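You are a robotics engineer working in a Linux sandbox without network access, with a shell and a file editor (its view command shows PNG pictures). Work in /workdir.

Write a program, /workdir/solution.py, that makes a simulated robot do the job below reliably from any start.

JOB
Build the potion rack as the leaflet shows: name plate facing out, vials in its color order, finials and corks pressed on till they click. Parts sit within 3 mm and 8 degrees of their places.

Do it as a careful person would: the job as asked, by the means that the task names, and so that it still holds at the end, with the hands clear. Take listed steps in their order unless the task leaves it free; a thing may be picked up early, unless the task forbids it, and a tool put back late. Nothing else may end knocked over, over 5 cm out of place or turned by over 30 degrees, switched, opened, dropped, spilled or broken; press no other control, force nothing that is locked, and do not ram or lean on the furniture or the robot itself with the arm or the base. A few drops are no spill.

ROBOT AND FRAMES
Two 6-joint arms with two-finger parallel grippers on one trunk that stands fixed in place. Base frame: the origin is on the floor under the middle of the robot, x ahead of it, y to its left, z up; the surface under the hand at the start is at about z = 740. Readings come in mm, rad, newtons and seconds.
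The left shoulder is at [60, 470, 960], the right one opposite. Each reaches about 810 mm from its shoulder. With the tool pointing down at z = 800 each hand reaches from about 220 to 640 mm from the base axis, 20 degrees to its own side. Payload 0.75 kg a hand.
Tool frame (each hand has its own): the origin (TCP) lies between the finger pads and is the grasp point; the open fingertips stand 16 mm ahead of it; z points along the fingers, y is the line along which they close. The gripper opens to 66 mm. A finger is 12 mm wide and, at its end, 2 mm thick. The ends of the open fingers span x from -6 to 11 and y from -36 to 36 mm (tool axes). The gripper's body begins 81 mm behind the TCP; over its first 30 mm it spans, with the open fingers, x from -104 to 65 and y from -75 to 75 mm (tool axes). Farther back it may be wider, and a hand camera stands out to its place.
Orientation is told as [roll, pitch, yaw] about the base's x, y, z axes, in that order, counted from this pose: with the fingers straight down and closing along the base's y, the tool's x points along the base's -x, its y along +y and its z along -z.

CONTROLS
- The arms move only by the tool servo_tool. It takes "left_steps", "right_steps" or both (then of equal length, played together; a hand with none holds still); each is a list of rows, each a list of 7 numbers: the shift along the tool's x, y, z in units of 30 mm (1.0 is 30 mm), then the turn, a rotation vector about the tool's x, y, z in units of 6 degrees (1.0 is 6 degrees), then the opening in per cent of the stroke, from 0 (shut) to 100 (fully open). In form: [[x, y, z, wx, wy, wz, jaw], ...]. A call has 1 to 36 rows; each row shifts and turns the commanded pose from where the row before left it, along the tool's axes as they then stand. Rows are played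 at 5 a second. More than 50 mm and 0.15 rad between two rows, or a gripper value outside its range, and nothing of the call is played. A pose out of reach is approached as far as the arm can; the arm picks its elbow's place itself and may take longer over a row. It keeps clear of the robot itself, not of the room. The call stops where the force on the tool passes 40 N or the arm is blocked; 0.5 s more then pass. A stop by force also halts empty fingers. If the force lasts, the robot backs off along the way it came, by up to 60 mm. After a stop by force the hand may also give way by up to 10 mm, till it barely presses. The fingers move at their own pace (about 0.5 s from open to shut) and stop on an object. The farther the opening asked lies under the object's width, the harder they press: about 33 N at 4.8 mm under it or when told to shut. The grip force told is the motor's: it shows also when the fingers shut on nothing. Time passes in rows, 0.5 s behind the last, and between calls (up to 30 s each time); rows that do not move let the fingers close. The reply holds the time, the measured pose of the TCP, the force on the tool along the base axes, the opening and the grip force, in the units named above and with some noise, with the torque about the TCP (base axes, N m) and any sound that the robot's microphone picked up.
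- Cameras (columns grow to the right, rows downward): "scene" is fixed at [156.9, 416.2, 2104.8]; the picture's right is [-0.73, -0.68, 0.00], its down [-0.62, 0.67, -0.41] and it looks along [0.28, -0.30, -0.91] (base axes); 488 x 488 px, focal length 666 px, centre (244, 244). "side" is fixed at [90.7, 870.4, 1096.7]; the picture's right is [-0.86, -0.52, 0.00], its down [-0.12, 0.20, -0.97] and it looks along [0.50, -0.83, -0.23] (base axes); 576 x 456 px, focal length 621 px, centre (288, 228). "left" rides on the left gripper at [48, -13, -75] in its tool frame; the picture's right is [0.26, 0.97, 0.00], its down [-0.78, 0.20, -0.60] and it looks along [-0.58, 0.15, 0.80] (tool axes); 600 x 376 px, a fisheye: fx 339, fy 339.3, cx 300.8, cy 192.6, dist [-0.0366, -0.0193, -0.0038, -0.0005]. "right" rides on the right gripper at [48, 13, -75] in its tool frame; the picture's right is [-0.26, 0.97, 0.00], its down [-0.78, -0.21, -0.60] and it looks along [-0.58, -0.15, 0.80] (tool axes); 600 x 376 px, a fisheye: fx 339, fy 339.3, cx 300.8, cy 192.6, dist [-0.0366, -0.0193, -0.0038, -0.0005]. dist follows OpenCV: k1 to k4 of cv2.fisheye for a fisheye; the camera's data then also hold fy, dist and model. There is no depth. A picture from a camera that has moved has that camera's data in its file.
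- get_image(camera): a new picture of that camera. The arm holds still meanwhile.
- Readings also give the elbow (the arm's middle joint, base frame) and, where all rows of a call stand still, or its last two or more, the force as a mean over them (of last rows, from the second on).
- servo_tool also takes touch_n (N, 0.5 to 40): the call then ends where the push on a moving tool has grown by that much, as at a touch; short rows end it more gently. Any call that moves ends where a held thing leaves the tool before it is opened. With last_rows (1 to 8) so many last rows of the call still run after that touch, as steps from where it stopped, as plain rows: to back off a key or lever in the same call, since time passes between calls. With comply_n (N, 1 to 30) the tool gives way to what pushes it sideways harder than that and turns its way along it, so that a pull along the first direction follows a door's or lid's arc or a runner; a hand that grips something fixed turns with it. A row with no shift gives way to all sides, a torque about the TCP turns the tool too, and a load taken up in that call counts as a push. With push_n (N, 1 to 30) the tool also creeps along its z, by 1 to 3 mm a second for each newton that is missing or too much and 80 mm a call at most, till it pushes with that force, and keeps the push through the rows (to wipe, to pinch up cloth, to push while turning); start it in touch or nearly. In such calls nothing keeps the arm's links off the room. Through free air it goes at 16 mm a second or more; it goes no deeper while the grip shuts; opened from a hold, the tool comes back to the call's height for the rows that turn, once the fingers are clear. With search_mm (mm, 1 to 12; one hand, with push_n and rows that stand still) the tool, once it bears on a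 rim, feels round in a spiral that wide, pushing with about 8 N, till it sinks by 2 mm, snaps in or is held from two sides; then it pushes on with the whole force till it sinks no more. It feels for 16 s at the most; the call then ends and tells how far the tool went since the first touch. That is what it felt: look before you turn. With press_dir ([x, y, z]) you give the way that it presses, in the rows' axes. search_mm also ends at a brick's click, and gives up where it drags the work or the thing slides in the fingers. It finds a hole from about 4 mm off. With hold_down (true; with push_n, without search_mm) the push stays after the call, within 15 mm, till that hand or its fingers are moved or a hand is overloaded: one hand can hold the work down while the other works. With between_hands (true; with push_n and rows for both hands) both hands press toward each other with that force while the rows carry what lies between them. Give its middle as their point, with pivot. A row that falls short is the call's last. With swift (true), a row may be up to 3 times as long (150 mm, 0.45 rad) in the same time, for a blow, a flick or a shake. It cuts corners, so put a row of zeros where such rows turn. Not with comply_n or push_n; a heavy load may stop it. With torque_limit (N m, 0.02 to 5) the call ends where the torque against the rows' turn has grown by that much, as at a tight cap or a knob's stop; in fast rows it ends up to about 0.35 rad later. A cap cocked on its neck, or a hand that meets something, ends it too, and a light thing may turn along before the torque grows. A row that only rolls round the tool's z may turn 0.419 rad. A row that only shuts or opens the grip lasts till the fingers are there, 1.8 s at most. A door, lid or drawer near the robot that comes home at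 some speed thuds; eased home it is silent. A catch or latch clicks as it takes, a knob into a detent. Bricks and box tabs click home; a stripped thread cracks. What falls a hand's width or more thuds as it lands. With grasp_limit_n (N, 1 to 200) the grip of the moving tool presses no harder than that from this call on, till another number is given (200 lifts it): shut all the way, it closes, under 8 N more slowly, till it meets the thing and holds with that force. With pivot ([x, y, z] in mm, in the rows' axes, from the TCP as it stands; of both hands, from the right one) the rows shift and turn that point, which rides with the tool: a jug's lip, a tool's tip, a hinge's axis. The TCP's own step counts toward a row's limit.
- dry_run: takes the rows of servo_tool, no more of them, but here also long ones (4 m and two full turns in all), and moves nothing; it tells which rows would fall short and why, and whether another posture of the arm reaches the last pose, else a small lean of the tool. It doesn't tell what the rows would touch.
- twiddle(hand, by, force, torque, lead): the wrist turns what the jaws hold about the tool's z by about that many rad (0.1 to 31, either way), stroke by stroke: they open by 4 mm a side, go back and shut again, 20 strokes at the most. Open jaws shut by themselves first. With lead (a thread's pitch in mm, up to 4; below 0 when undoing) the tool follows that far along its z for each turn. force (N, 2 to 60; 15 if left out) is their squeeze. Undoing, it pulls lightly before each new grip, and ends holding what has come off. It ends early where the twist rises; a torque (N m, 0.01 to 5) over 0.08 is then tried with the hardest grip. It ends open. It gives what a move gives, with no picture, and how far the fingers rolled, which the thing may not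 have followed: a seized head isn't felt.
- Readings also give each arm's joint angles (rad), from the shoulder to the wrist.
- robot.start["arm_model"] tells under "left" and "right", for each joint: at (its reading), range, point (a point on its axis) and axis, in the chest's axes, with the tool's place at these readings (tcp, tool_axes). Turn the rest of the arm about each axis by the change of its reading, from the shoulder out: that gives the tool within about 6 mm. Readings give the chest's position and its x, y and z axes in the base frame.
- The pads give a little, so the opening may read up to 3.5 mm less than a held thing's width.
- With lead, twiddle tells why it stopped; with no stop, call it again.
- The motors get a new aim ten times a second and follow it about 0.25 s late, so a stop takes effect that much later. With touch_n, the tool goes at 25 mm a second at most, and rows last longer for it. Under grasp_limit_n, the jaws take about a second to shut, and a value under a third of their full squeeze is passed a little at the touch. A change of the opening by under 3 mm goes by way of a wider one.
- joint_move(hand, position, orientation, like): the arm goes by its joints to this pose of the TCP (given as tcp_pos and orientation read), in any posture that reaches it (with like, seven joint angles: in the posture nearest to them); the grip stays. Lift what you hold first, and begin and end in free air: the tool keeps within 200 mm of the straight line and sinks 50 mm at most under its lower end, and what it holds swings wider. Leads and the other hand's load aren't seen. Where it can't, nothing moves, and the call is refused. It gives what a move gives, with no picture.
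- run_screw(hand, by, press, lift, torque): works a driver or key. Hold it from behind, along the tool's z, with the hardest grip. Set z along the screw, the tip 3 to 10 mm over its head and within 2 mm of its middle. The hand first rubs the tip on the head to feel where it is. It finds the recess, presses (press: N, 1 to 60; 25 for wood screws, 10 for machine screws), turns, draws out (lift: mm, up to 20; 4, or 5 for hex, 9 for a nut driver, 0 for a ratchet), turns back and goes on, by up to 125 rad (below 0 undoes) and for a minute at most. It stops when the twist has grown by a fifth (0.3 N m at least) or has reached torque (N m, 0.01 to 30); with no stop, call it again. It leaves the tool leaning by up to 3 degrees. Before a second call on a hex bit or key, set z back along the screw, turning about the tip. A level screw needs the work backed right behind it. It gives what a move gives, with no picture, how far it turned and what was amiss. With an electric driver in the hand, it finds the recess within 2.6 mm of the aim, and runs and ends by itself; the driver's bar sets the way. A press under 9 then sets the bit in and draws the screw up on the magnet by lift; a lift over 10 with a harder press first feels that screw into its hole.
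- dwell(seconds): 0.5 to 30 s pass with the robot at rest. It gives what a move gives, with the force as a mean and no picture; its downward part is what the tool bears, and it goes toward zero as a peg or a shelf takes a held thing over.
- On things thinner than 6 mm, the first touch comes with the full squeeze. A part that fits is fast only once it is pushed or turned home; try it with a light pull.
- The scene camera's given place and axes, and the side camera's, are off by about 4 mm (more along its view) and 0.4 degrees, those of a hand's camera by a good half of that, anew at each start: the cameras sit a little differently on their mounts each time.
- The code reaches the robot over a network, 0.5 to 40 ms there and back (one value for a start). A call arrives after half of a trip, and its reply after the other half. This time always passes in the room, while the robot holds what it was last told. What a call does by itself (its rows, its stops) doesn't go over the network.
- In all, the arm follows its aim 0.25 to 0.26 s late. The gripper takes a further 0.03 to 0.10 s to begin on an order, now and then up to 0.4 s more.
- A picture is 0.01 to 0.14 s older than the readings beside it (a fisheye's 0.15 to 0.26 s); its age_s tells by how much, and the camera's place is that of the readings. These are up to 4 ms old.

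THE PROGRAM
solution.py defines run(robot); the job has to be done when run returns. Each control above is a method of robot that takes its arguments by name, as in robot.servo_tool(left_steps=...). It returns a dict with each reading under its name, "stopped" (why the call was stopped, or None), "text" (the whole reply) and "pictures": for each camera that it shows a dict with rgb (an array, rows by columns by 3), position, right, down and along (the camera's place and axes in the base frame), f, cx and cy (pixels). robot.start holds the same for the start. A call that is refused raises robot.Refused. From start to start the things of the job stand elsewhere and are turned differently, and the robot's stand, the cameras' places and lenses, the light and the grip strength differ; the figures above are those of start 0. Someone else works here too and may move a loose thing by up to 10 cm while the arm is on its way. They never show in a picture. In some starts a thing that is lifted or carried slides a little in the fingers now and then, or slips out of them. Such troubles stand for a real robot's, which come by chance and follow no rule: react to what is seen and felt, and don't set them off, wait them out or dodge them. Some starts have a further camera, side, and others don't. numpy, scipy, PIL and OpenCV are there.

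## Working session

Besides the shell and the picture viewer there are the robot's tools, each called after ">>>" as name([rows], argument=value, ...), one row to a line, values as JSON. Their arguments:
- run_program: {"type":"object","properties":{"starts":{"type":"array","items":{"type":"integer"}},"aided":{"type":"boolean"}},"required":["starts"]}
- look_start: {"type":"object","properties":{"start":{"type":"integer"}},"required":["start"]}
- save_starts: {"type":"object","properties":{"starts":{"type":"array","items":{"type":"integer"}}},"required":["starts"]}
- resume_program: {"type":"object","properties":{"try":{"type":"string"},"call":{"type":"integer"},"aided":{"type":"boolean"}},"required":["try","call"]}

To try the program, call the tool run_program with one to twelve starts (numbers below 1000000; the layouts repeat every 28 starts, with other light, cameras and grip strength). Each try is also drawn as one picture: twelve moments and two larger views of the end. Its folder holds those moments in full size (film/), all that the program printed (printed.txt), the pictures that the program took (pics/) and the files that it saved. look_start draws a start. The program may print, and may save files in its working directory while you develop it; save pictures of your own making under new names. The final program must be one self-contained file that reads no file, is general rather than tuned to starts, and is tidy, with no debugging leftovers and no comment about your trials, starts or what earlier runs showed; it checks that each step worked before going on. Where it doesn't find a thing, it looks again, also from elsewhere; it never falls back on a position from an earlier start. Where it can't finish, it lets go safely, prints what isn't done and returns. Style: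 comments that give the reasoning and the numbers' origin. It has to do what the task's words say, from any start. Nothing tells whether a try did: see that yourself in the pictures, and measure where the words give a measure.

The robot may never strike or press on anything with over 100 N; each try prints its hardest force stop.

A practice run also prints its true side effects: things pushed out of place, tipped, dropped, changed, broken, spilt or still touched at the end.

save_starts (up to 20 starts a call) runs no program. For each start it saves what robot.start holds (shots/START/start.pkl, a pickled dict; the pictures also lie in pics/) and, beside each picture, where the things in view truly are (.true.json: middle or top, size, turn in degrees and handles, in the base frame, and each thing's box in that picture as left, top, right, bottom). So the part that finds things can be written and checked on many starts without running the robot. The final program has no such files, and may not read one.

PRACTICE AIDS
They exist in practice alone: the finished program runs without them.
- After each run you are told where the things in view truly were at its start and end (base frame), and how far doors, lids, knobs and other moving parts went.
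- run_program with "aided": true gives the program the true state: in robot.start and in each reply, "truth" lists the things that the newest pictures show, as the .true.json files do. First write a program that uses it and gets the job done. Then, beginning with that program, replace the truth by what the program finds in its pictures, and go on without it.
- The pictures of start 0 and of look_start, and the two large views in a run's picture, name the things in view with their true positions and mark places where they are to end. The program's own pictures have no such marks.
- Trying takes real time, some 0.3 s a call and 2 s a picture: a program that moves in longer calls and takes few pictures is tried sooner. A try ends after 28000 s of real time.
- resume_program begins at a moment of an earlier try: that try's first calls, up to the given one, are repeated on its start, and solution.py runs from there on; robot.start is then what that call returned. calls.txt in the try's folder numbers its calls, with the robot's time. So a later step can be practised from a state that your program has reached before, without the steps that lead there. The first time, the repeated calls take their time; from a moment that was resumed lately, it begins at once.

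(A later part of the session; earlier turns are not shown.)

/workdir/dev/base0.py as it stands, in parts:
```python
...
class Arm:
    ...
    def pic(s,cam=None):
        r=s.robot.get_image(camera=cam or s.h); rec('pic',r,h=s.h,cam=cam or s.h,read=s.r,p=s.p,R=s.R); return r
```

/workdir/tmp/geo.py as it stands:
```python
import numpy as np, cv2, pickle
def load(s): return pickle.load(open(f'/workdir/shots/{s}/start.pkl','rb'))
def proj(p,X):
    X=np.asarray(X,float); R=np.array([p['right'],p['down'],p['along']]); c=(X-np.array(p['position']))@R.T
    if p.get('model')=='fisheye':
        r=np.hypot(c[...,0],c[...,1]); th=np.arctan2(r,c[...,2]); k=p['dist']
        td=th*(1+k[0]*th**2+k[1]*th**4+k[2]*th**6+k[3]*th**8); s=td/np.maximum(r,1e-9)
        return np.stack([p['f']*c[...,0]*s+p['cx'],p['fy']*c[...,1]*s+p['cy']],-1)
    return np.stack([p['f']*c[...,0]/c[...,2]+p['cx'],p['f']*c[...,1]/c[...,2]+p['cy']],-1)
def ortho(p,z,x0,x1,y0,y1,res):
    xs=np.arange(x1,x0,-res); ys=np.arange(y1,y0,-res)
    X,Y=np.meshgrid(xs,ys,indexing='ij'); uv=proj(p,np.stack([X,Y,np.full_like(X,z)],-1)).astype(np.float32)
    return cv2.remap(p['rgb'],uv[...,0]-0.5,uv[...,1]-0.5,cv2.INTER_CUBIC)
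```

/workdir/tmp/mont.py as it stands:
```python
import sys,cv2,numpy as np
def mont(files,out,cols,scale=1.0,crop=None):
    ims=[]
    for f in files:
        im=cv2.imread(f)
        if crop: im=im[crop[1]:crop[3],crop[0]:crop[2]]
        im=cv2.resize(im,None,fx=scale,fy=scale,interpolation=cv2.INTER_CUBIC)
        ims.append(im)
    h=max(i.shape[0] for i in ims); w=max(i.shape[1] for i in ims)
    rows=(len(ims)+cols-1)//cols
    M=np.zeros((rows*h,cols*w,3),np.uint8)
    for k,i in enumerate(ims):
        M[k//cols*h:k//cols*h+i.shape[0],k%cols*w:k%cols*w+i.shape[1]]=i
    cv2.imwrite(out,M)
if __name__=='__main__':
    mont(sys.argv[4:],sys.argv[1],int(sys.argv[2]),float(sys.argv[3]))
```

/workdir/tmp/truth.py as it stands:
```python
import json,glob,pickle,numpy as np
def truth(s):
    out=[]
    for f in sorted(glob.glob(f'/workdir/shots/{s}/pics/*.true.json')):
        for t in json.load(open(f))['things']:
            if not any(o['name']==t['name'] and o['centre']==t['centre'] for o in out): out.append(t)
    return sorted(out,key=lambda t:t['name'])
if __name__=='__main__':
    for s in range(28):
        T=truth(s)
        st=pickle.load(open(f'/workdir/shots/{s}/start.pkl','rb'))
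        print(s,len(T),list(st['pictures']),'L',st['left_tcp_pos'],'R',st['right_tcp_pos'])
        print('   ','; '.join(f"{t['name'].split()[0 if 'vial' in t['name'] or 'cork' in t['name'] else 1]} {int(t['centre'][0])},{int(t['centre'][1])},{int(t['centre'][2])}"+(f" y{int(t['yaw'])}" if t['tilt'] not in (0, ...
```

View /workdir/runs/004_start0/film.png

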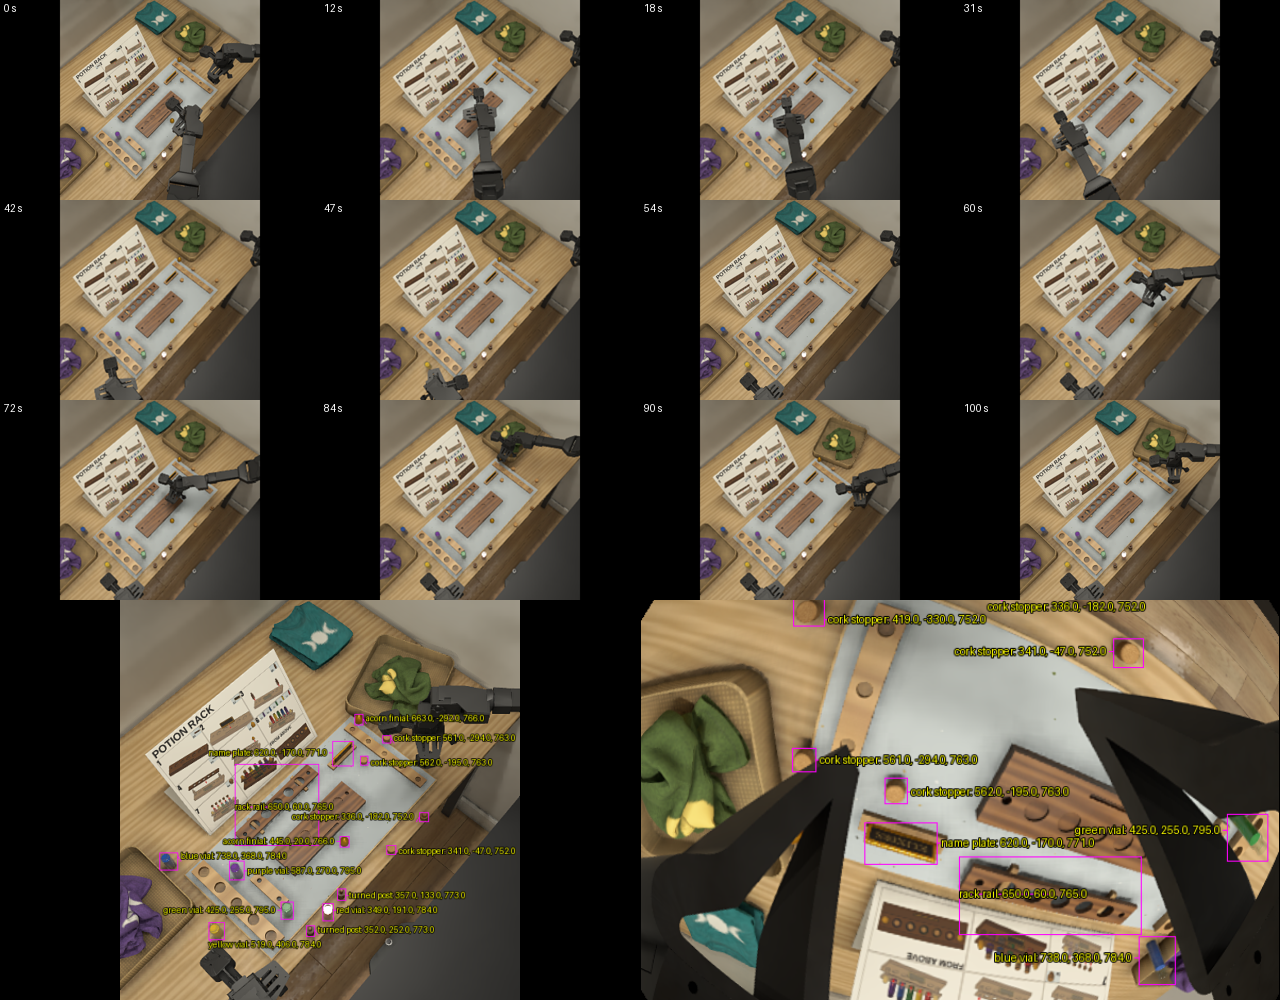

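View /workdir/tmp/a.png

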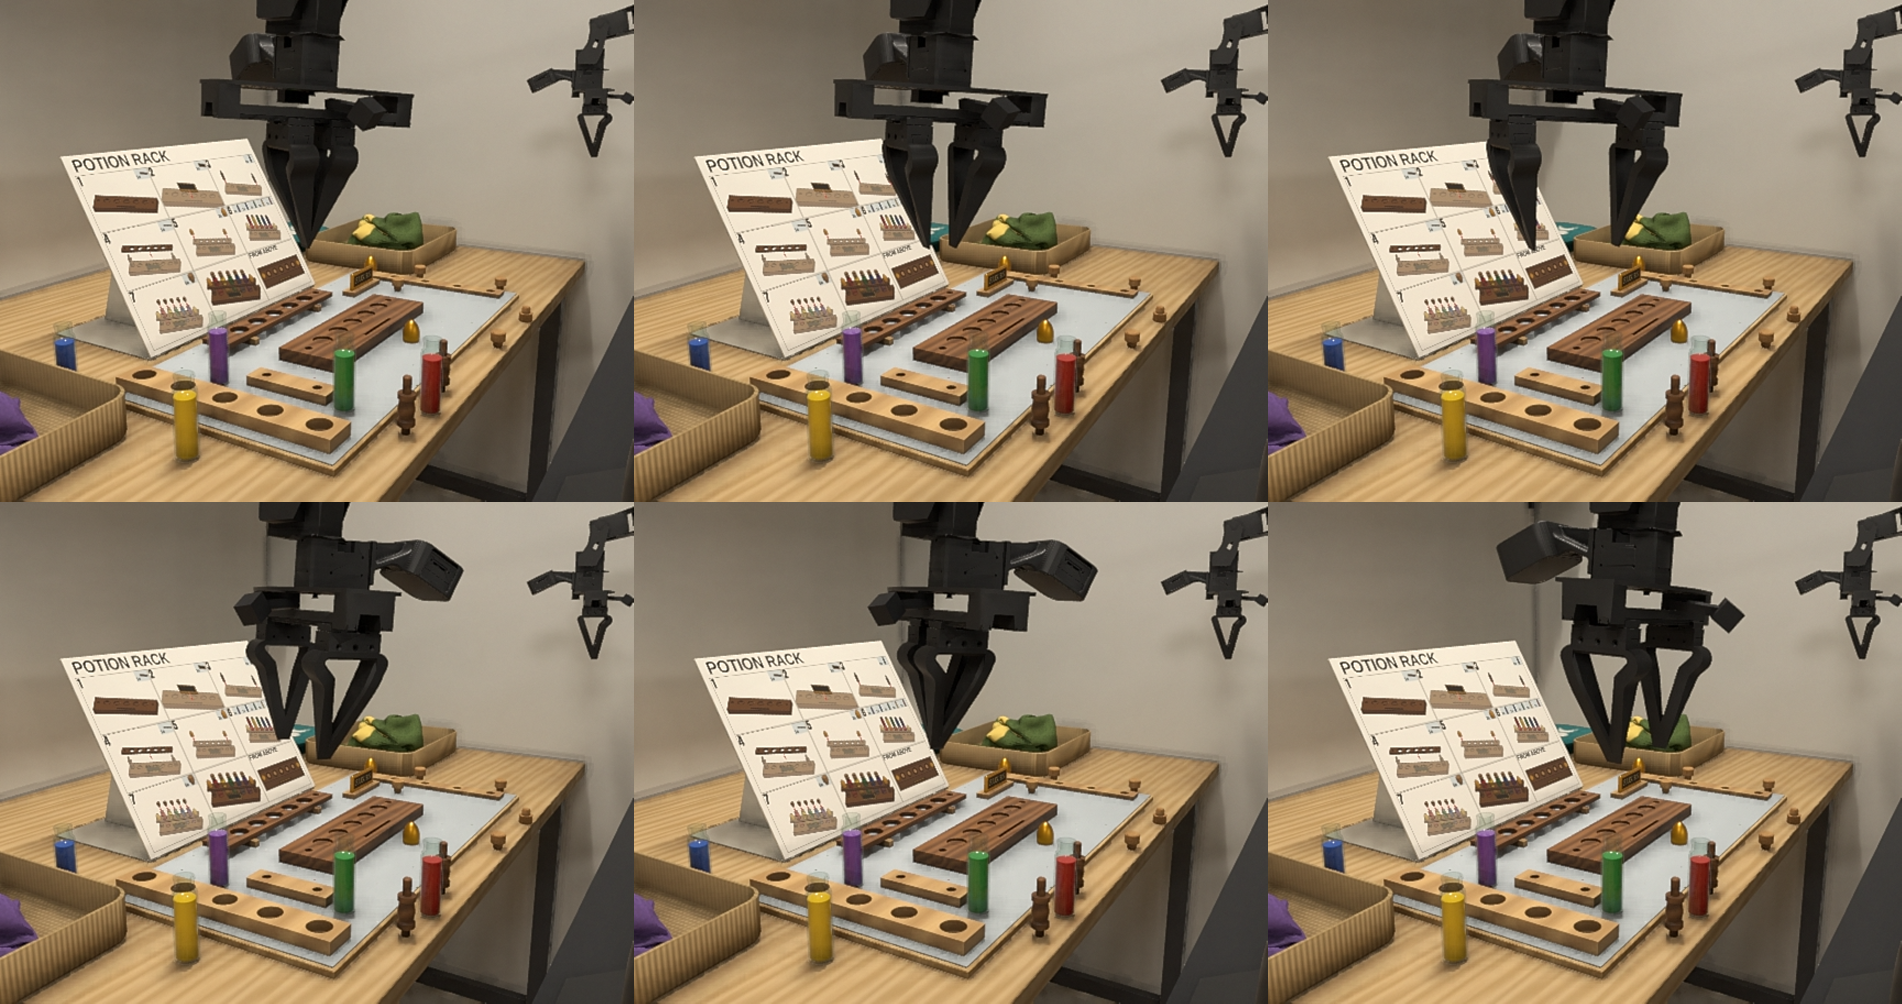

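```bash
cd /workdir
python3 - <<'E'
import sys; sys.path.insert(0,'tmp')
from geo import *; from truth import truth
ims=[]
for s in range(28):
    st=load(s); r=[t for t in truth(s) if t['name']=='rack rail'][0]['centre']
    p=st['pictures']['scene']
    im=ortho(p,745,r[0]-380,r[0]+320,r[1]-700,r[1]+700,3.2).copy()
    cv2.putText(im,str(s),(5,20),0,0.7,(255,0,0),2); ims.append(im)
M=np.vstack([np.hstack(ims[i*4:i*4+4]) for i in range(7)])
cv2.imwrite('tmp/a.png',M[...,::-1])
E
```

```text
(no output)
```

View /workdir/tmp/a.png

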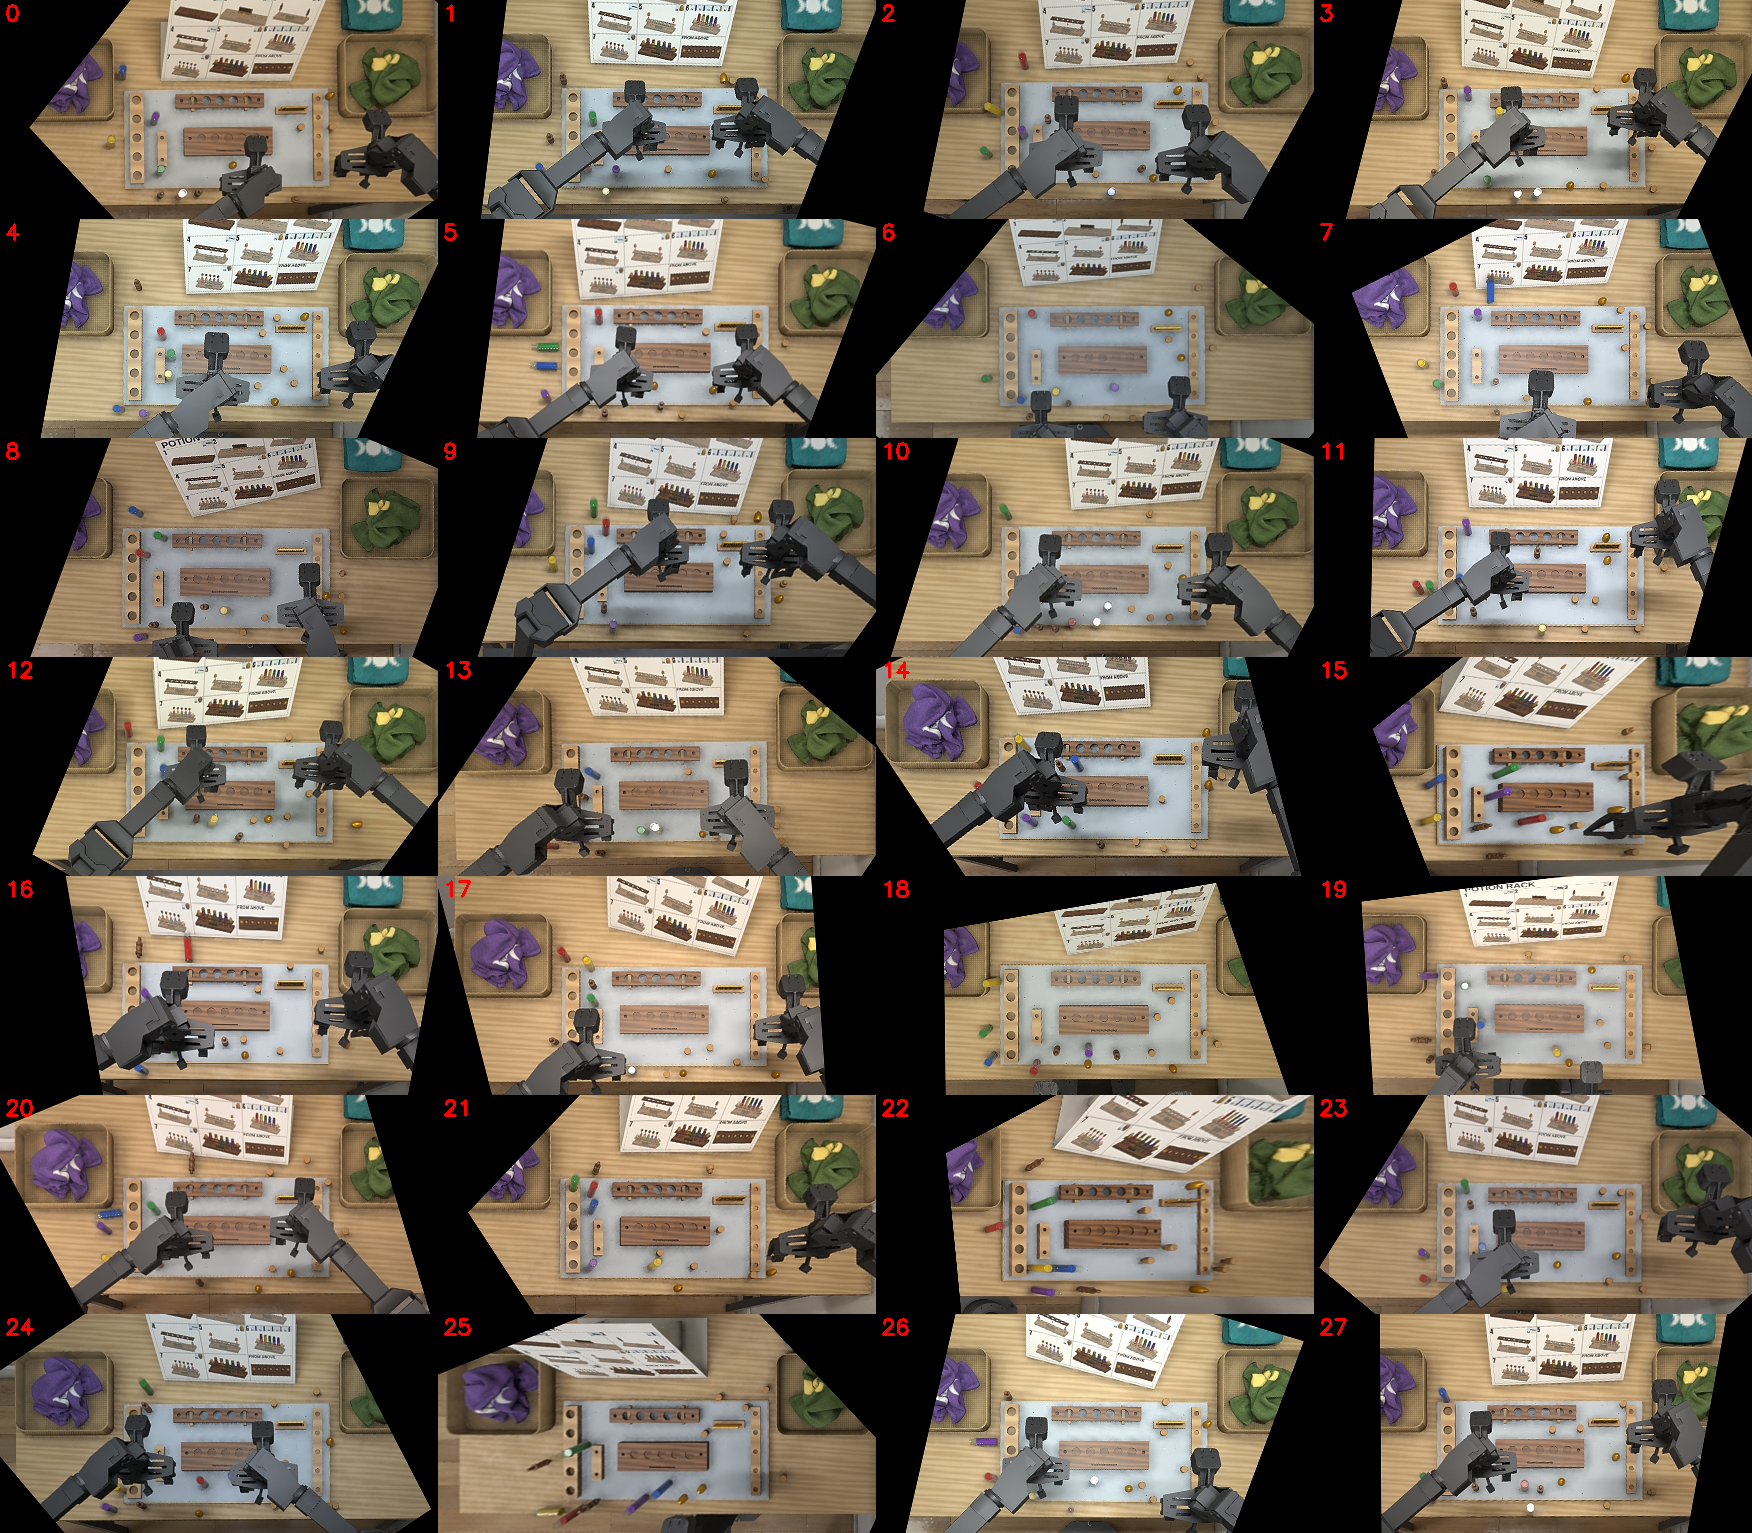

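```bash
cd /workdir; python3 - <<'E'
import sys; sys.path.insert(0,'tmp')
from geo import *; from truth import truth
def med(z,x0,x1,y0,y1,res,step):
    ims=[]
    for s in range(28):
        if s in (15,22,25): continue
        st=load(s); r=[t for t in truth(s) if t['name']=='rack rail'][0]['centre']
        p=st['pictures']['scene']; ox=r[0]-110
        im=ortho(p,z,ox+x0,ox+x1,r[1]+y0,r[1]+y1,res).astype(np.float32)
        im[im.max(2)<75]=np.nan
        ims.append(im.astype(np.float16))
    ims=np.array(ims)
    M=np.vstack([np.nan_to_num(np.nanmedian(ims[:,i:i+50].astype(np.float32),0)) for i in range(0,ims.shape[1],50)]).astype(np.uint8).copy()
    for x in range(-1000,1000,step):
        v=int(round((x1-x)/res)); cv2.line(M,(0,v),(12,v),(255,0,0)); cv2.putText(M,str(x),(14,v+4),0,0.4,(255,0,0))
        u=int(round((y1-x)/res)); cv2.line(M,(u,0),(u,12),(255,0,0)); cv2.putText(M,str(x),(u-10,24),0,0.4,(255,0,0))
        for y in range(-1000,1000,step): cv2.circle(M,(int(round((y1-y)/res)),v),1,(255,0,0),-1)
    return M
a=med(758,-250,200,-400,400,0.5,50); b=med(790,-50,400,-800,800,1.0,50)
cv2.imwrite('tmp/a.png',np.vstack([a,b])[...,::-1])
E
```

```text
<stdin>:13: RuntimeWarning: All-NaN slice encountered
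```

View /workdir/tmp/a.png

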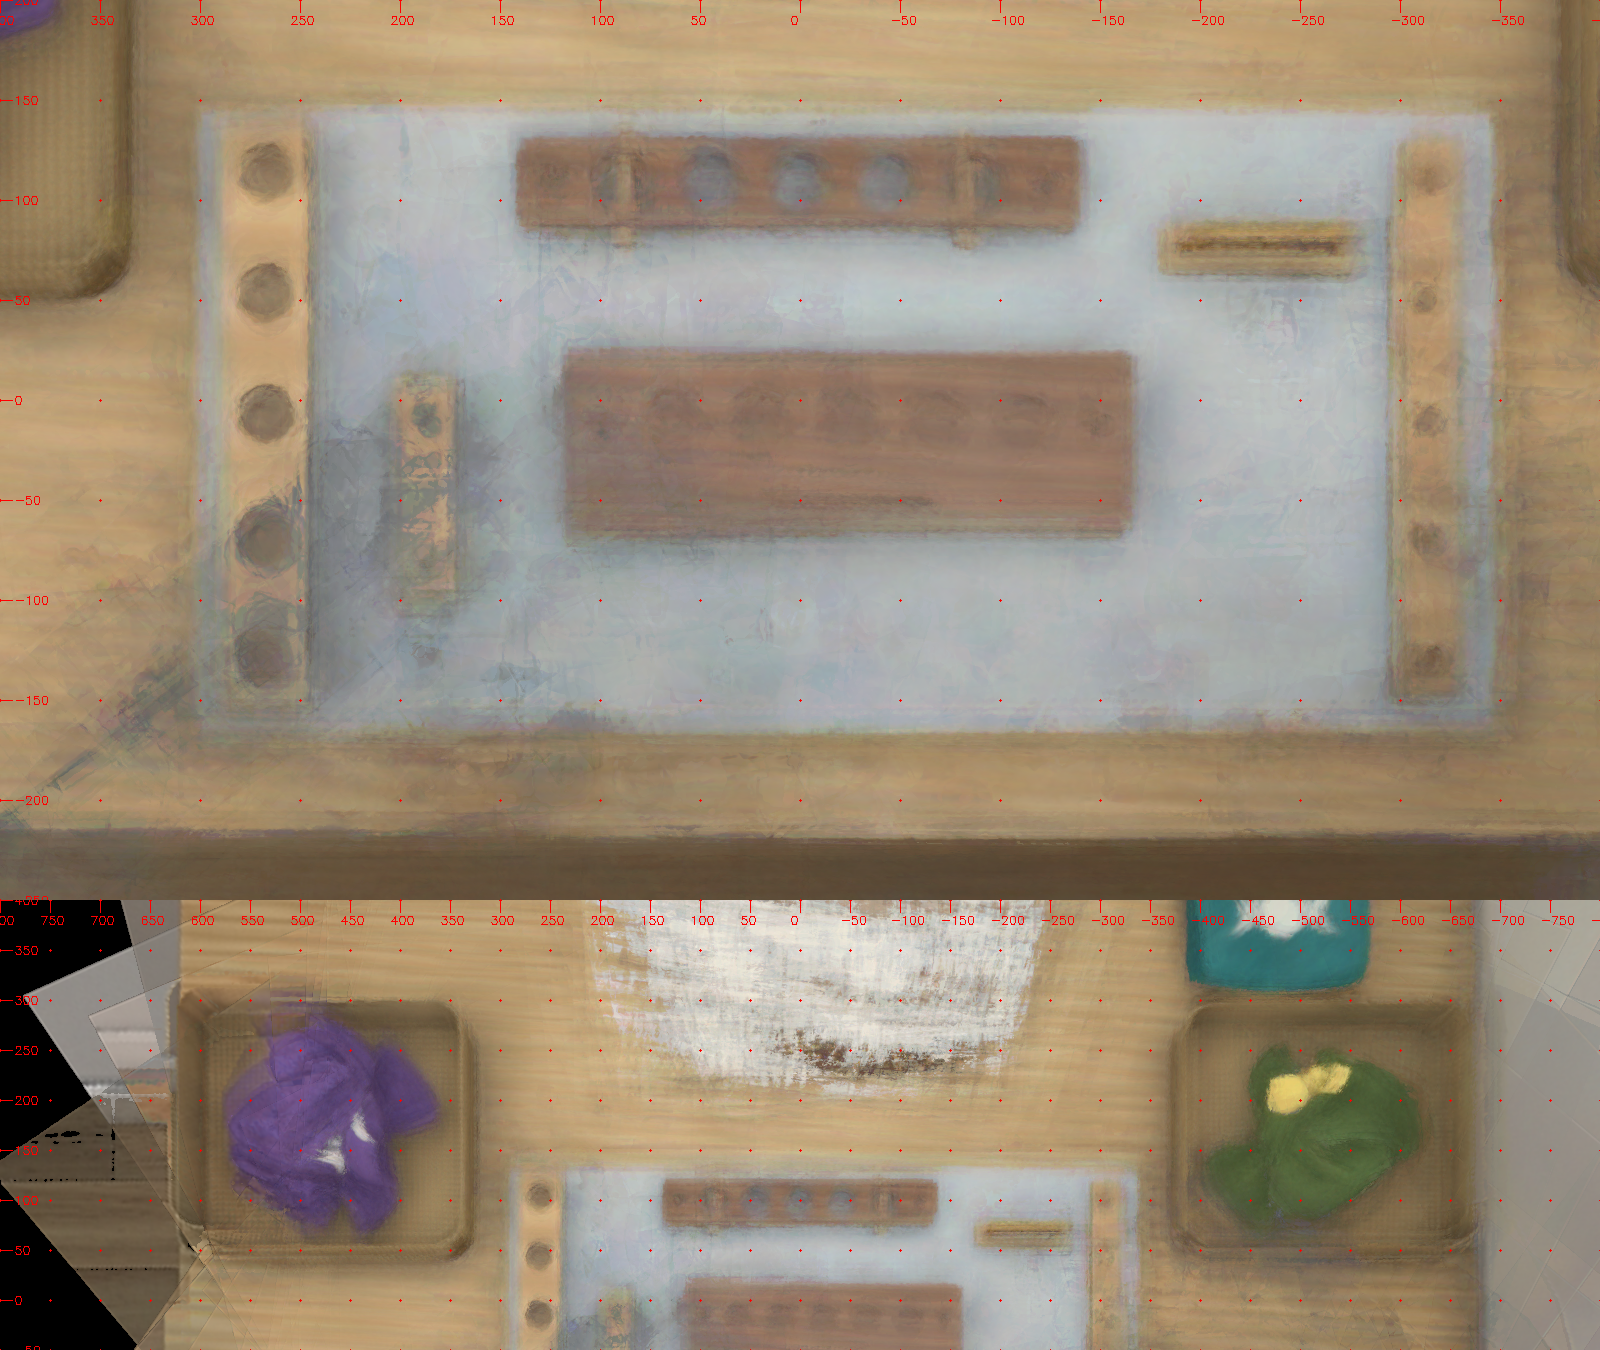

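```bash
cd /workdir; cat > dev/track0.py <<'E'
import numpy as np, cv2, pickle
from scipy.spatial.transform import Rotation as Rot
class View:
    def __init__(s,pic,origin):
        s.rgb=pic['rgb'].astype(np.float32); s.pos=np.array(pic['position'],float)-origin
        u,_,vt=np.linalg.svd(np.array([pic['right'],pic['down'],pic['along']],float)); s.R=u@vt
        s.f=np.array([pic['f'],pic.get('fy',pic['f'])]); s.c=np.array([pic['cx'],pic['cy']])-0.5
        s.k=pic.get('dist') if pic.get('model')=='fisheye' else None
        s.pos0,s.R0=s.pos.copy(),s.R.copy()
    def bend(s,th): 
        t=th*th;k=s.k; return th*(1+t*(k[0]+t*(k[1]+t*(k[2]+t*k[3]))))
    def pix(s,c):
        if s.k is None: return c[...,:2]/np.maximum(c[...,2:],1e-3)*s.f+s.c
        r=np.hypot(c[...,0],c[...,1])+1e-9; th=np.minimum(np.arctan2(r,c[...,2]),1.35)
        return c[...,:2]*(s.bend(th)/r)[...,None]*s.f+s.c
    def project(s,X): return s.pix((X-s.pos)@s.R.T)
    def rays(s,uv):
        m=(uv-s.c)/s.f; r=np.hypot(m[...,0],m[...,1])+1e-9
        th=np.arctan(r) if s.k is None else np.interp(r,s.bend(np.linspace(0,1.35,400)),np.linspace(0,1.35,400))
        return np.concatenate([m*(np.sin(th)/r)[...,None],np.cos(th)[...,None]],-1)@s.R
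    def moved(s,d):
        v=object.__new__(View); v.__dict__=dict(s.__dict__); v.pos=s.pos+d[:3]; v.R=s.R@Rot.from_rotvec(d[3:]).as_matrix().T; return v
    def sample(s,img,uv):
        sh=uv.shape[:-1]; m=uv.reshape(sh[0],-1,2).astype(np.float32)
        return cv2.remap(img,m,None,cv2.INTER_LINEAR,borderValue=0).reshape(*sh,-1)
D=dict(mx0=-155,mx1=155,my0=-325,my1=325,mz=751,bx0=-58,bx1=34,by=140,bz=767,pitch=42.5,dr=14,hy=124,hr=5.3,sx=-42,sw=3,sl=41,
 rr=14.5,rhr=5.3,ux0=88,ux1=150,uy=85,uw=5,px0=78,px1=102,py0=-255,py1=-155,pz=759,cx=140,cy0=-305,cy1=-275,cz=759,cr=8,vx=143,vy0=269,vy1=311,vz=769,vr=14,ox0=-90,ox1=22,oy0=195,oy1=225,oz=764,oa=0,ob=-65,orr=5.5,tx=-210)
COL=dict(mat=(190,203,205),walnut=(150,100,68),pine=(215,172,118),table=(195,162,108),gold=(120,85,20),floor=(130,100,70))
def model(d):
    g=type('G',(),d)
    P=[-2,-1,0,1,2]
    B=[((g.tx,600,-650,650,700,740),'table',[]),
       ((g.mx0-3,g.mx1+3,g.my0-3,g.my1+3,740,g.mz-1),'table',[]),
       ((g.mx0,g.mx1,g.my0,g.my1,g.mz-1,g.mz),'mat',[]),
       ((g.bx0,g.bx1,-g.by,g.by,g.mz,g.bz),'walnut',[(0,i*g.pitch,g.dr,3) for i in P]+[(0,i*g.hy,g.hr,10) for i in(-1,1)]),
       ((98,142,-115,165,761,769),'walnut',[(120,25+i*g.pitch,g.rr,8) for i in P]+[(120,25+i*g.hy,g.rhr,8) for i in(-1,1)]),
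       ((g.ux0,g.ux1,25+g.uy-g.uw,25+g.uy+g.uw,g.mz,761),'pine',[]),((g.ux0,g.ux1,25-g.uy-g.uw,25-g.uy+g.uw,g.mz,761),'pine',[]),
       ((g.px0,g.px1,g.py0,g.py1,g.mz,g.pz),'pine',[]),((87.5,92.5,-245,-165,g.pz,788),'gold',[]),
       ((-g.cx,g.cx,g.cy0,g.cy1,g.mz,g.cz),'pine',[(60*i,(g.cy0+g.cy1)/2,g.cr,5) for i in P]),
       ((-g.vx,g.vx,g.vy0,g.vy1,g.mz,g.vz),'pine',[(60*i,(g.vy0+g.vy1)/2,g.vr,15) for i in P]),
       ((g.ox0,g.ox1,g.oy0,g.oy1,g.mz,g.oz),'pine',[(x,(g.oy0+g.oy1)/2,g.orr,10) for x in(g.oa,g.ob)])]
    slot=(g.sx-g.sw,g.sx+g.sw,-g.sl,g.sl,g.bz)
    return B,slot
def edges(d):
    B,slot=model(d);B0,slot0=model(D); X=[];T=[];K=[]
    def line(a,b,n,k):
        t=(np.arange(n)+.5)/n; a=np.array(a,float);b=np.array(b,float); X.append(a+t[:,None]*(b-a)); T.append(np.tile((b-a)/np.linalg.norm(b-a),(n,1)));K.extend([k]*n)
    def rect(b,b0,z,k):
        nx=max(1,int((b0[1]-b0[0])/5));ny=max(1,int((b0[3]-b0[2])/5))
        for x in b[:2]: line((x,b[2],z),(x,b[3],z),ny,k)
        for y in b[2:4]: line((b[0],y,z),(b[1],y,z),nx,k)
    for k,((b,m,H),(b0,_,_)) in enumerate(zip(B,B0)):
        if k==0: line((b[0],-400,740),(b[0],400,740),80,k); continue
        if k==1: continue
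        rect(b,b0,b[5],k)
        if k>2:
            rect(b,b0,b[4],k)
            for x in b[:2]:
                for y in b[2:4]: line((x,y,b[4]),(x,y,b[5]),3,k)
        for x,y,r,_ in H:
            n=16 if r>10 else 10
            a=np.arange(n)*2*np.pi/n; X.append(np.c_[x+r*np.cos(a),y+r*np.sin(a),np.full(n,b[5])]); T.append(np.c_[-np.sin(a),np.cos(a),0*a]);K.extend([k+20]*n)
    rect(slot,slot0,slot[4],40)
    return np.vstack(X),np.vstack(T),np.array(K)
def cast(d,o,r):
    B,slot=model(d); best=np.full(len(r),1e9); col=np.tile(np.array(COL['floor'],float),(len(r),1)); inv=1/np.where(abs(r)<1e-9,1e-9,r)
    for k,(b,m,H) in enumerate(B):
        t0=(np.array(b[0::2])-o)*inv;t1=(np.array(b[1::2])-o)*inv; lo=np.minimum(t0,t1); tn=lo.max(1); tf=np.maximum(t0,t1).min(1)
        hit=(tn<tf)&(tn>0)&(tn<best); top=lo.argmax(1)==2; sh=np.where(top,1,.6); p=o+tn[:,None]*r
        for x,y,rad,dep in H:
            ins=top&(np.hypot(p[:,0]-x,p[:,1]-y)<rad); q=p[:,:2]-dep*r[:,:2]*inv[:,2:]; fl=np.hypot(q[:,0]-x,q[:,1]-y)<rad
            sh=np.where(ins,np.where(fl,.85 if dep<4 else .55,.4),sh)
            if k==4: hit&=~(ins&fl)
        if k==3: sh=np.where(top&(p[:,0]>slot[0])&(p[:,0]<slot[1])&(abs(p[:,1])<slot[3]),.25,sh)
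        best=np.where(hit,tn,best); col[hit]=sh[hit,None]*COL[m]
    return best,col
def finger_mask(v):
    if v.k is None: m=(v.rgb.max(2)<85)&(np.ptp(v.rgb,axis=2)<14)
    else: m=(v.rgb.max(2)<62)&(np.ptp(v.rgb,axis=2)<11)
    m=cv2.morphologyEx(m.astype(np.uint8),cv2.MORPH_OPEN,np.ones((7,7),np.uint8))
    return cv2.dilate(m,np.ones((9,9),np.uint8))
def probe(v,d,L,fm):
    X,T,K=edges(d); uv=v.project(X); h,w=v.rgb.shape[:2]
    ok=(uv[:,0]>4)&(uv[:,0]<w-5)&(uv[:,1]>4)&(uv[:,1]<h-5)&(((X-v.pos)@v.R[2])>5)
    idx=np.nonzero(ok)[0]; X,T,uv=X[idx],T[idx],uv[idx]
    t=v.project(X+T*.1)-uv; t/=np.linalg.norm(t,axis=1)[:,None]+1e-12; n=np.c_[-t[:,1],t[:,0]]
    dist=np.linalg.norm(X-v.pos,axis=1); dd,_=cast(d,v.pos,(X-v.pos)/dist[:,None])
    c=[cast(d,v.pos,v.rays(uv+n*e))[1] for e in(-2.5,-.3,.3,2.5)]; step=c[2]-c[1]
    ok=(dd>dist-1)&(np.linalg.norm(step,axis=1)>40)&(np.abs(c[0]-c[1]).sum(1)<1)&(np.abs(c[2]-c[3]).sum(1)<1)
    idx,X,uv,n,step,t=[a[ok] for a in(idx,X,uv,n,step,t)]
    off=np.arange(-L-2,L+2.01,.5); P=uv[:,None]+off[None,:,None]*n[:,None]
    I=sum(v.sample(v.rgb,P+e*t[:,None]) for e in(-1.2,0,1.2))/3; free=v.sample(1-fm.astype(np.float32),P)[...,0]>.99
    g=I[:,6:-2]-I[:,2:-6]; u=step/np.linalg.norm(step,axis=1)[:,None]; a=np.einsum('ijk,ik->ij',g,u)
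    cs=a/(np.linalg.norm(g,axis=2)+3); a=np.where((cs>.6)&free[:,8:]&free[:,:-8],a,0)
    return dict(idx=idx,X=X,uv=uv,n=n,a=a,rel=a/np.linalg.norm(step,axis=1)[:,None],off=off[4:-4])
def jac(v,p):
    e=np.diag([.01]*3+[1e-4]*3)
    return np.stack([((v.moved(e[k]).project(p['X'])-p['uv'])*p['n']).sum(1)/e[k,k] for k in range(6)],1)
def peaks(p,win):
    a=p['a'];off=p['off']; pk=(a[:,1:-1]>=a[:,:-2])&(a[:,1:-1]>a[:,2:])&(p['rel'][:,1:-1]>.12)&(a[:,:-2]>0)&(a[:,2:]>0)
    sc=np.where(pk,np.minimum(p['rel'][:,1:-1],.5)*np.exp(-.5*(off[1:-1]/win)**2),0); j=sc.argmax(1)+1; i=np.arange(len(a))
    y0,y1,y2=a[i,j-1],a[i,j],a[i,j+1]; s=off[j]+.25*(y0-y2)/np.minimum(y0-2*y1+y2,-1e-6)
    return s,sc.max(1)>0.01
def locate(v,d,C,rng=np.random.default_rng(0),coarse=True):
    fm=finger_mask(v); tot=np.zeros(6); Ci=np.linalg.inv(C); v0=v
    if coarse:
      for L,scale in((60,1),(30,.5),(14,.25)):
        p=probe(v,d,L,fm); J=jac(v,p); S=np.minimum(p['rel'],.4).astype(np.float32); 
        pop=rng.multivariate_normal(np.zeros(6),C*scale**2,3000); pop[0]=0
        for blur in(L/10,L/15,L/25,L/40):
            Sb=cv2.GaussianBlur(cv2.dilate(S,np.ones((1,int(blur*2)|1),np.uint8)),(0,1),blur*2); Sb[:,[0,-1]]=0
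            j=np.clip(np.rint((pop@J.T+L)*2).astype(int),0,S.shape[1]-1); sc=Sb[np.arange(len(S)),j].sum(1)-.3*np.einsum('ij,jk,ik->i',pop+tot,Ci,pop+tot)
            el=pop[np.argsort(-sc)[:40]]; pop=np.vstack([el,el[rng.integers(0,40,1500)]+rng.multivariate_normal(np.zeros(6),np.cov(el.T)*.3+C*(scale*.05)**2,1500)])
        tot+=pop[0]; v=v0.moved(tot)
    for win in(3,2,1.5,1.2,1):
        p=probe(v,d,6,fm); J=jac(v,p); s,ok=peaks(p,win*1.5); x=np.zeros(6)
        for it in range(5):
            w=ok/(1+((s-J@x)/(win*.5))**2)**2/.5**2/3
            H=J.T@(w[:,None]*J)+Ci; x=np.linalg.solve(H,J.T@(w*s)-Ci@tot)
        tot+=x; v=v0.moved(tot)
    r=s-J@x; good=ok&(abs(r)<1.2); vis=v.sample(1-fm.astype(np.float32),p['uv'][:,None])[:,0,0]>.99
    return v,dict(tot=tot,H=H,idx=p['idx'][good],m=(p['uv']+s[:,None]*p['n'])[good],n=p['n'][good],frac=good.sum()/max(1,vis.sum()),rms=r[good].std(),uv=p['uv'],good=good)
def draw(v,info,sc=1):
    im=cv2.resize(v.rgb.astype(np.uint8),None,fx=sc,fy=sc,interpolation=cv2.INTER_CUBIC)
    for q,g in zip(info['uv'],info['good']): cv2.circle(im,tuple(np.rint((q+.5)*sc-.5).astype(int)),1,(0,255,0) if g else(255,0,0),-1)
    return im[...,::-1]
def hand_prior(v):
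    # rotations about the wrist, 130 mm behind the camera
    A=np.eye(6); l=v.R[2]*100; A[:3,3:]=-np.array([[0,-l[2],l[1]],[l[2],0,-l[0]],[-l[1],l[0],0]])
    return A@np.diag([9.**2]*3+[.045**2]*3)@A.T
E
cat > tmp/t1.py <<'E'
import sys,time; sys.path[:0]=['dev','tmp']
from track0 import *
log=pickle.load(open('runs/004_start0/log.pkl','rb')); O=np.array([530,35,0.]); out=[]
for e in log:
    if e['tag']!='pic' or e['cam'] not in('left','right'): continue
    v=View(e['r']['pictures'][e['cam']],O); t=time.time()
    v2,i=locate(v,D,hand_prior(v)); out.append((e,v2,i))
    print(len(out)-1,e['cam'],e['p'],len(i['idx']),round(i['frac'],2),round(i['rms'],2),i['tot'][:3].round(1),np.degrees(i['tot'][3:]).round(1),round(time.time()-t,2))
pickle.dump(out,open('tmp/loc004.pkl','wb'))
E
python3 tmp/t1.py
```

```text
0 left [ 400.  200. 1000.] 589 0.63 0.55 [-13.3  -7.   -1.5] [ 1.1 -4.5 -0.8] 0.78
1 left [ 400.  200. 1000.] 548 0.71 0.53 [-18.5  -6.   -6.4] [ 1.2 -5.4 -1.2] 0.6
2 left [400.  60. 960.] 642 0.7 0.59 [-21.6 -12.8  -8.2] [ 1.  -5.6 -0.6] 0.68
3 left [430.  60. 900.] 434 0.61 0.54 [-20.6  -7.9  -4.2] [ 0.2 -5.1 -1.4] 0.66
4 left [480. 100. 900.] 406 0.58 0.52 [-14.6 -11.3  -5.7] [ 1.  -4.8 -1.1] 0.61
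5 left [530.  60. 880.] 300 0.6 0.51 [-10.4  -7.5  -5.2] [ 0.3 -4.2 -2. ] 0.42
6 left [530.  60. 840.] 222 0.49 0.43 [-17.9 -10.4   0.7] [ 1.2 -4.  -1.3] 0.42
7 left [530.   0. 820.] 248 0.61 0.49 [-17.2 -10.2  -5.1] [-0.1 -4.5 -2.4] 0.37
8 left [530. 130. 820.] 243 0.57 0.53 [-12.1 -13.1  -3.9] [ 1.1 -4.  -2.1] 0.44
9 left [540. 185. 820.] 244 0.56 0.52 [-11.  -11.2  -4.9] [ 1.4 -4.  -2. ] 0.46
10 left [540. 185. 820.] 171 0.55 0.39 [ -9.8 -13.1  -4. ] [ 1.4 -3.4 -2.1] 0.33
11 left [540. 185. 870.] 252 0.55 0.55 [-11.3 -10.1  -2. ] [ 1.1 -3.7 -1.5] 0.53
12 left [630. 150. 870.] 244 0.6 0.49 [ -9.2 -12.7  -2.7] [ 1.4 -3.7 -2. ] 0.26
13 left [640. 100. 830.] 162 0.54 0.49 [  6.8 -19.7  -9.8] [-1.1  0.5 -4.1] 0.23
14 left [600. 170. 900.] 223 0.53 0.39 [ -9.2 -15.3  -0. ] [ 2.  -3.7 -1.3] 0.27
15 left [540. 330. 930.] 173 0.58 0.45 [-1.3 -9.7 -5. ] [ 3.1 -1.9 -1.1] 0.34
16 left [420. 330. 930.] 279 0.49 0.52 [-4.5  2.9 -4.3] [ 0.1 -2.5 -1.8] 0.66
17 left [330. 330. 930.] 438 0.56 0.54 [ -7.7  -5.3 -10. ] [ 1.8 -4.7 -2.1] 0.7
18 left [330. 200. 920.] 664 0.67 0.5 [-17.4  -9.  -10.2] [ 0.9 -5.6 -1.9] 0.71
19 left [ 350.  450. 1000.] 370 0.64 0.5 [-11.5  -4.5   1.5] [ 4.  -3.  -0.8] 0.67
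20 left [ 350.  450. 1000.] 200 0.77 0.49 [ 1.4 -1.4 10.5] [ 4.  -1.1 -1.8] 0.63
21 left [ 350.  450. 1000.] 383 0.68 0.51 [-6.8 -4.1 -7.1] [ 3.5 -3.3 -0.8] 0.65
22 right [ 400. -200. 1000.] 507 0.61 0.41 [-3.8 -1.3 -4.9] [ 0.3  0.4 -0.7] 0.71
23 right [ 400. -200. 1000.] 333 0.59 0.43 [-10.3 -11.4  -2.6] [ 1.2 -0.2 -0.1] 0.5
24 right [400. -60. 960.] 539 0.69 0.52 [-3.4 -4.2 -0. ] [-0.2  0.6 -0.5] 0.68
25 right [ 430. -100.  900.] 377 0.57 0.47 [-0.5 -6.1  5. ] [ 0.4  1.5 -0.3] 0.55
26 right [ 480. -100.  900.] 487 0.62 0.54 [ 2.9 -4.3  0.6] [ 0.5  1.3 -0.5] 0.59
27 right [530.   0. 880.] 316 0.56 0.59 [ 3.1 -2.7  3.8] [ 0.   1.6 -0.5] 0.46
28 right [530.  60. 840.] 230 0.44 0.59 [  6.2 -10.6   0.5] [ 1.1  1.8 -0.1] 0.42
29 right [530. -20. 820.] 242 0.64 0.61 [ 5.4 -3.6 -2.4] [ 0.2  0.6 -1.1] 0.38
30 right [540. -65. 820.] 248 0.54 0.4 [ 6.4 -5.7  5.9] [ 0.4  2.8 -1. ] 0.44
31 right [540. -65. 820.] 185 0.64 0.48 [ 4.8 -5.6 -1.9] [ 0.1  0.6 -1.2] 0.38
32 right [ 600. -170.  840.] 168 0.52 0.37 [ 5.9 -4.5  3.5] [ 1.   2.  -0.6] 0.34
33 right [ 600. -170.  840.] 315 0.53 0.44 [ 4.1 -3.7  5.2] [ 0.9  2.  -0.3] 0.51
34 right [640. -60. 840.] 109 0.5 0.36 [ 6.8 -4.3  3.9] [ 0.3  2.5 -0.7] 0.23
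35 right [ 560. -195.  810.] 176 0.6 0.54 [11.8 -5.6  5.6] [ 1.3  4.5 -0.5] 0.33
36 right [ 560. -290.  810.] 129 0.51 0.35 [ 1.1 -3.7  2.6] [ 0.6  2.  -1. ] 0.23
37 right [ 650. -290.  820.] 64 0.44 0.59 [ 6.7 -3.3 -4.1] [ 2.1  2.6 -2. ] 0.17
38 right [ 420. -330.  800.] 254 0.72 0.44 [ 0.7 -1.7  1.1] [ 0.2  1.2 -1.9] 0.32
39 right [ 420. -330.  800.] 275 0.72 0.51 [ 1.3 -4.2  3.2] [ 0.9  1.9 -1.2] 0.33
40 right [ 336. -182.  860.] 411 0.75 0.52 [-1.  -3.6 -4.1] [ 0.2  0.6 -1.1] 0.44
41 right [ 336. -182.  800.] 249 0.7 0.52 [ 1. -3. -2.] [ 0.1  1.  -1.2] 0.34
42 right [ 336. -182.  800.] 394 0.68 0.54 [ 2.2 -2.6 -2.3] [-0.4  0.8 -1.3] 0.5
43 right [341. -47. 800.] 326 0.71 0.58 [ 2.1 -4.7 -0.4] [ 0.1  1.7 -0.8] 0.45
44 right [445.  20. 820.] 355 0.57 0.57 [ 1.2 -4.1 -0.2] [ 0.1  1.1 -0.9] 0.48
```

```bash
cd /workdir; cat > tmp/ba.py <<'E'
import sys,time; sys.path[:0]=['dev','tmp']
import track0
from track0 import *
from truth import truth
out=pickle.load(open('tmp/loc004.pkl','rb'))
V=[v for i,(e,v,_) in enumerate(out) if i not in(20,37)]
for s in range(0,28,2):
    st=pickle.load(open(f'shots/{s}/start.pkl','rb')); r=[t for t in truth(s) if t['name']=='rack rail'][0]['centre']
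    v=View(st['pictures']['side'],np.array([r[0]-120,r[1]-25,0.])); v,i=locate(v,D,np.diag([6.**2]*3+[.008**2]*3)); V.append(v)
d=dict(D); keys=[k for k in D if k!='mz']
for it in range(7):
    C=np.diag([6.**2]*3+[.02**2]*3); A=np.eye(len(keys))*.01; b=np.zeros(len(keys)); X0=edges(d)[0]
    dX=[(edges({**d,k:d[k]+.01})[0]-X0)/.01 for k in keys]; fr=[]
    for j,v in enumerate(V):
        v,i=locate(v,d,C,coarse=it in(2,)); V[j]=v
        p=probe(v,d,8,finger_mask(v)); s,ok=peaks(p,[5,4,3,2,2,1.5,1.5][it]); J=jac(v,p)
        Jd=np.stack([((v.project(p['X']+.01*x[p['idx']])-p['uv'])*p['n']).sum(1)/.01 for x in dX],1)
        w=ok/(1+(s/[4,3,2,1.5,1,.7,.7][it])**2)**2; F=np.hstack([J,Jd]); H=F.T@(w[:,None]*F); g=F.T@(w*s); Hi=np.linalg.inv(H[:6,:6]+np.linalg.inv(C)*.1)
        A+=H[6:,6:]-H[6:,:6]@Hi@H[:6,6:]; b+=g[6:]-H[6:,:6]@Hi@g[:6]; fr.append((i['frac'],i['rms']))
    x=np.linalg.solve(A,b)
    for k,dx in zip(keys,x): d[k]+=dx*1.2
    print(it,np.mean(fr,0))
print({k:round(float(v),2) for k,v in d.items()})
pickle.dump((d,V),open('tmp/ba.pkl','wb'))
ims=[draw(*locate(V[j],d,C,coarse=False),sc=1.5) for j in (2,9,29,34)]
cv2.imwrite('tmp/a.png',np.vstack([np.hstack(ims[:2]),np.hstack(ims[2:])]))
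E
time python3 tmp/ba.py
```

```text
0 [0.62885485 0.50448726]
1 [0.78440371 0.40071794]
2 [0.79175601 0.38766855]
3 [0.79037352 0.37539537]
4 [0.78937572 0.36409235]
5 [0.78873705 0.35345246]
6 [0.78921953 0.34639182]
{'mx0': -152.98, 'mx1': 161.54, 'my0': -329.03, 'my1': 328.74, 'mz': 751.0, 'bx0': -53.91, 'bx1': 34.72, 'by': 140.63, 'bz': 768.56, 'pitch': 43.22, 'dr': 13.38, 'hy': 122.66, 'hr': 4.76, 'sx': -40.61, 'sw': 2.73, 'sl': 40.31, 'rr': 13.51, 'rhr': 4.92, 'ux0': 90.82, 'ux1': 150.5, 'uy': 85.51, 'uw': 4.65, 'px0': 78.44, 'px1': 101.89, 'py0': -257.0, 'py1': -156.52, 'pz': 759.07, 'cx': 137.11, 'cy0': -307.84, 'cy1': -277.54, 'cz': 758.06, 'cr': 7.82, 'vx': 141.58, 'vy0': 269.9, 'vy1': 314.15, 'vz': 766.56, 'vr': 13.86, 'ox0': -86.07, 'ox1': 24.54, 'oy0': 196.3, 'oy1': 226.38, 'oz': 763.37, 'oa': 4.56, 'ob': -66.07, 'orr': 5.25, 'tx': -206.88}
real	1m59.141s
user	2m58.497s
sys	0m1.202s
```

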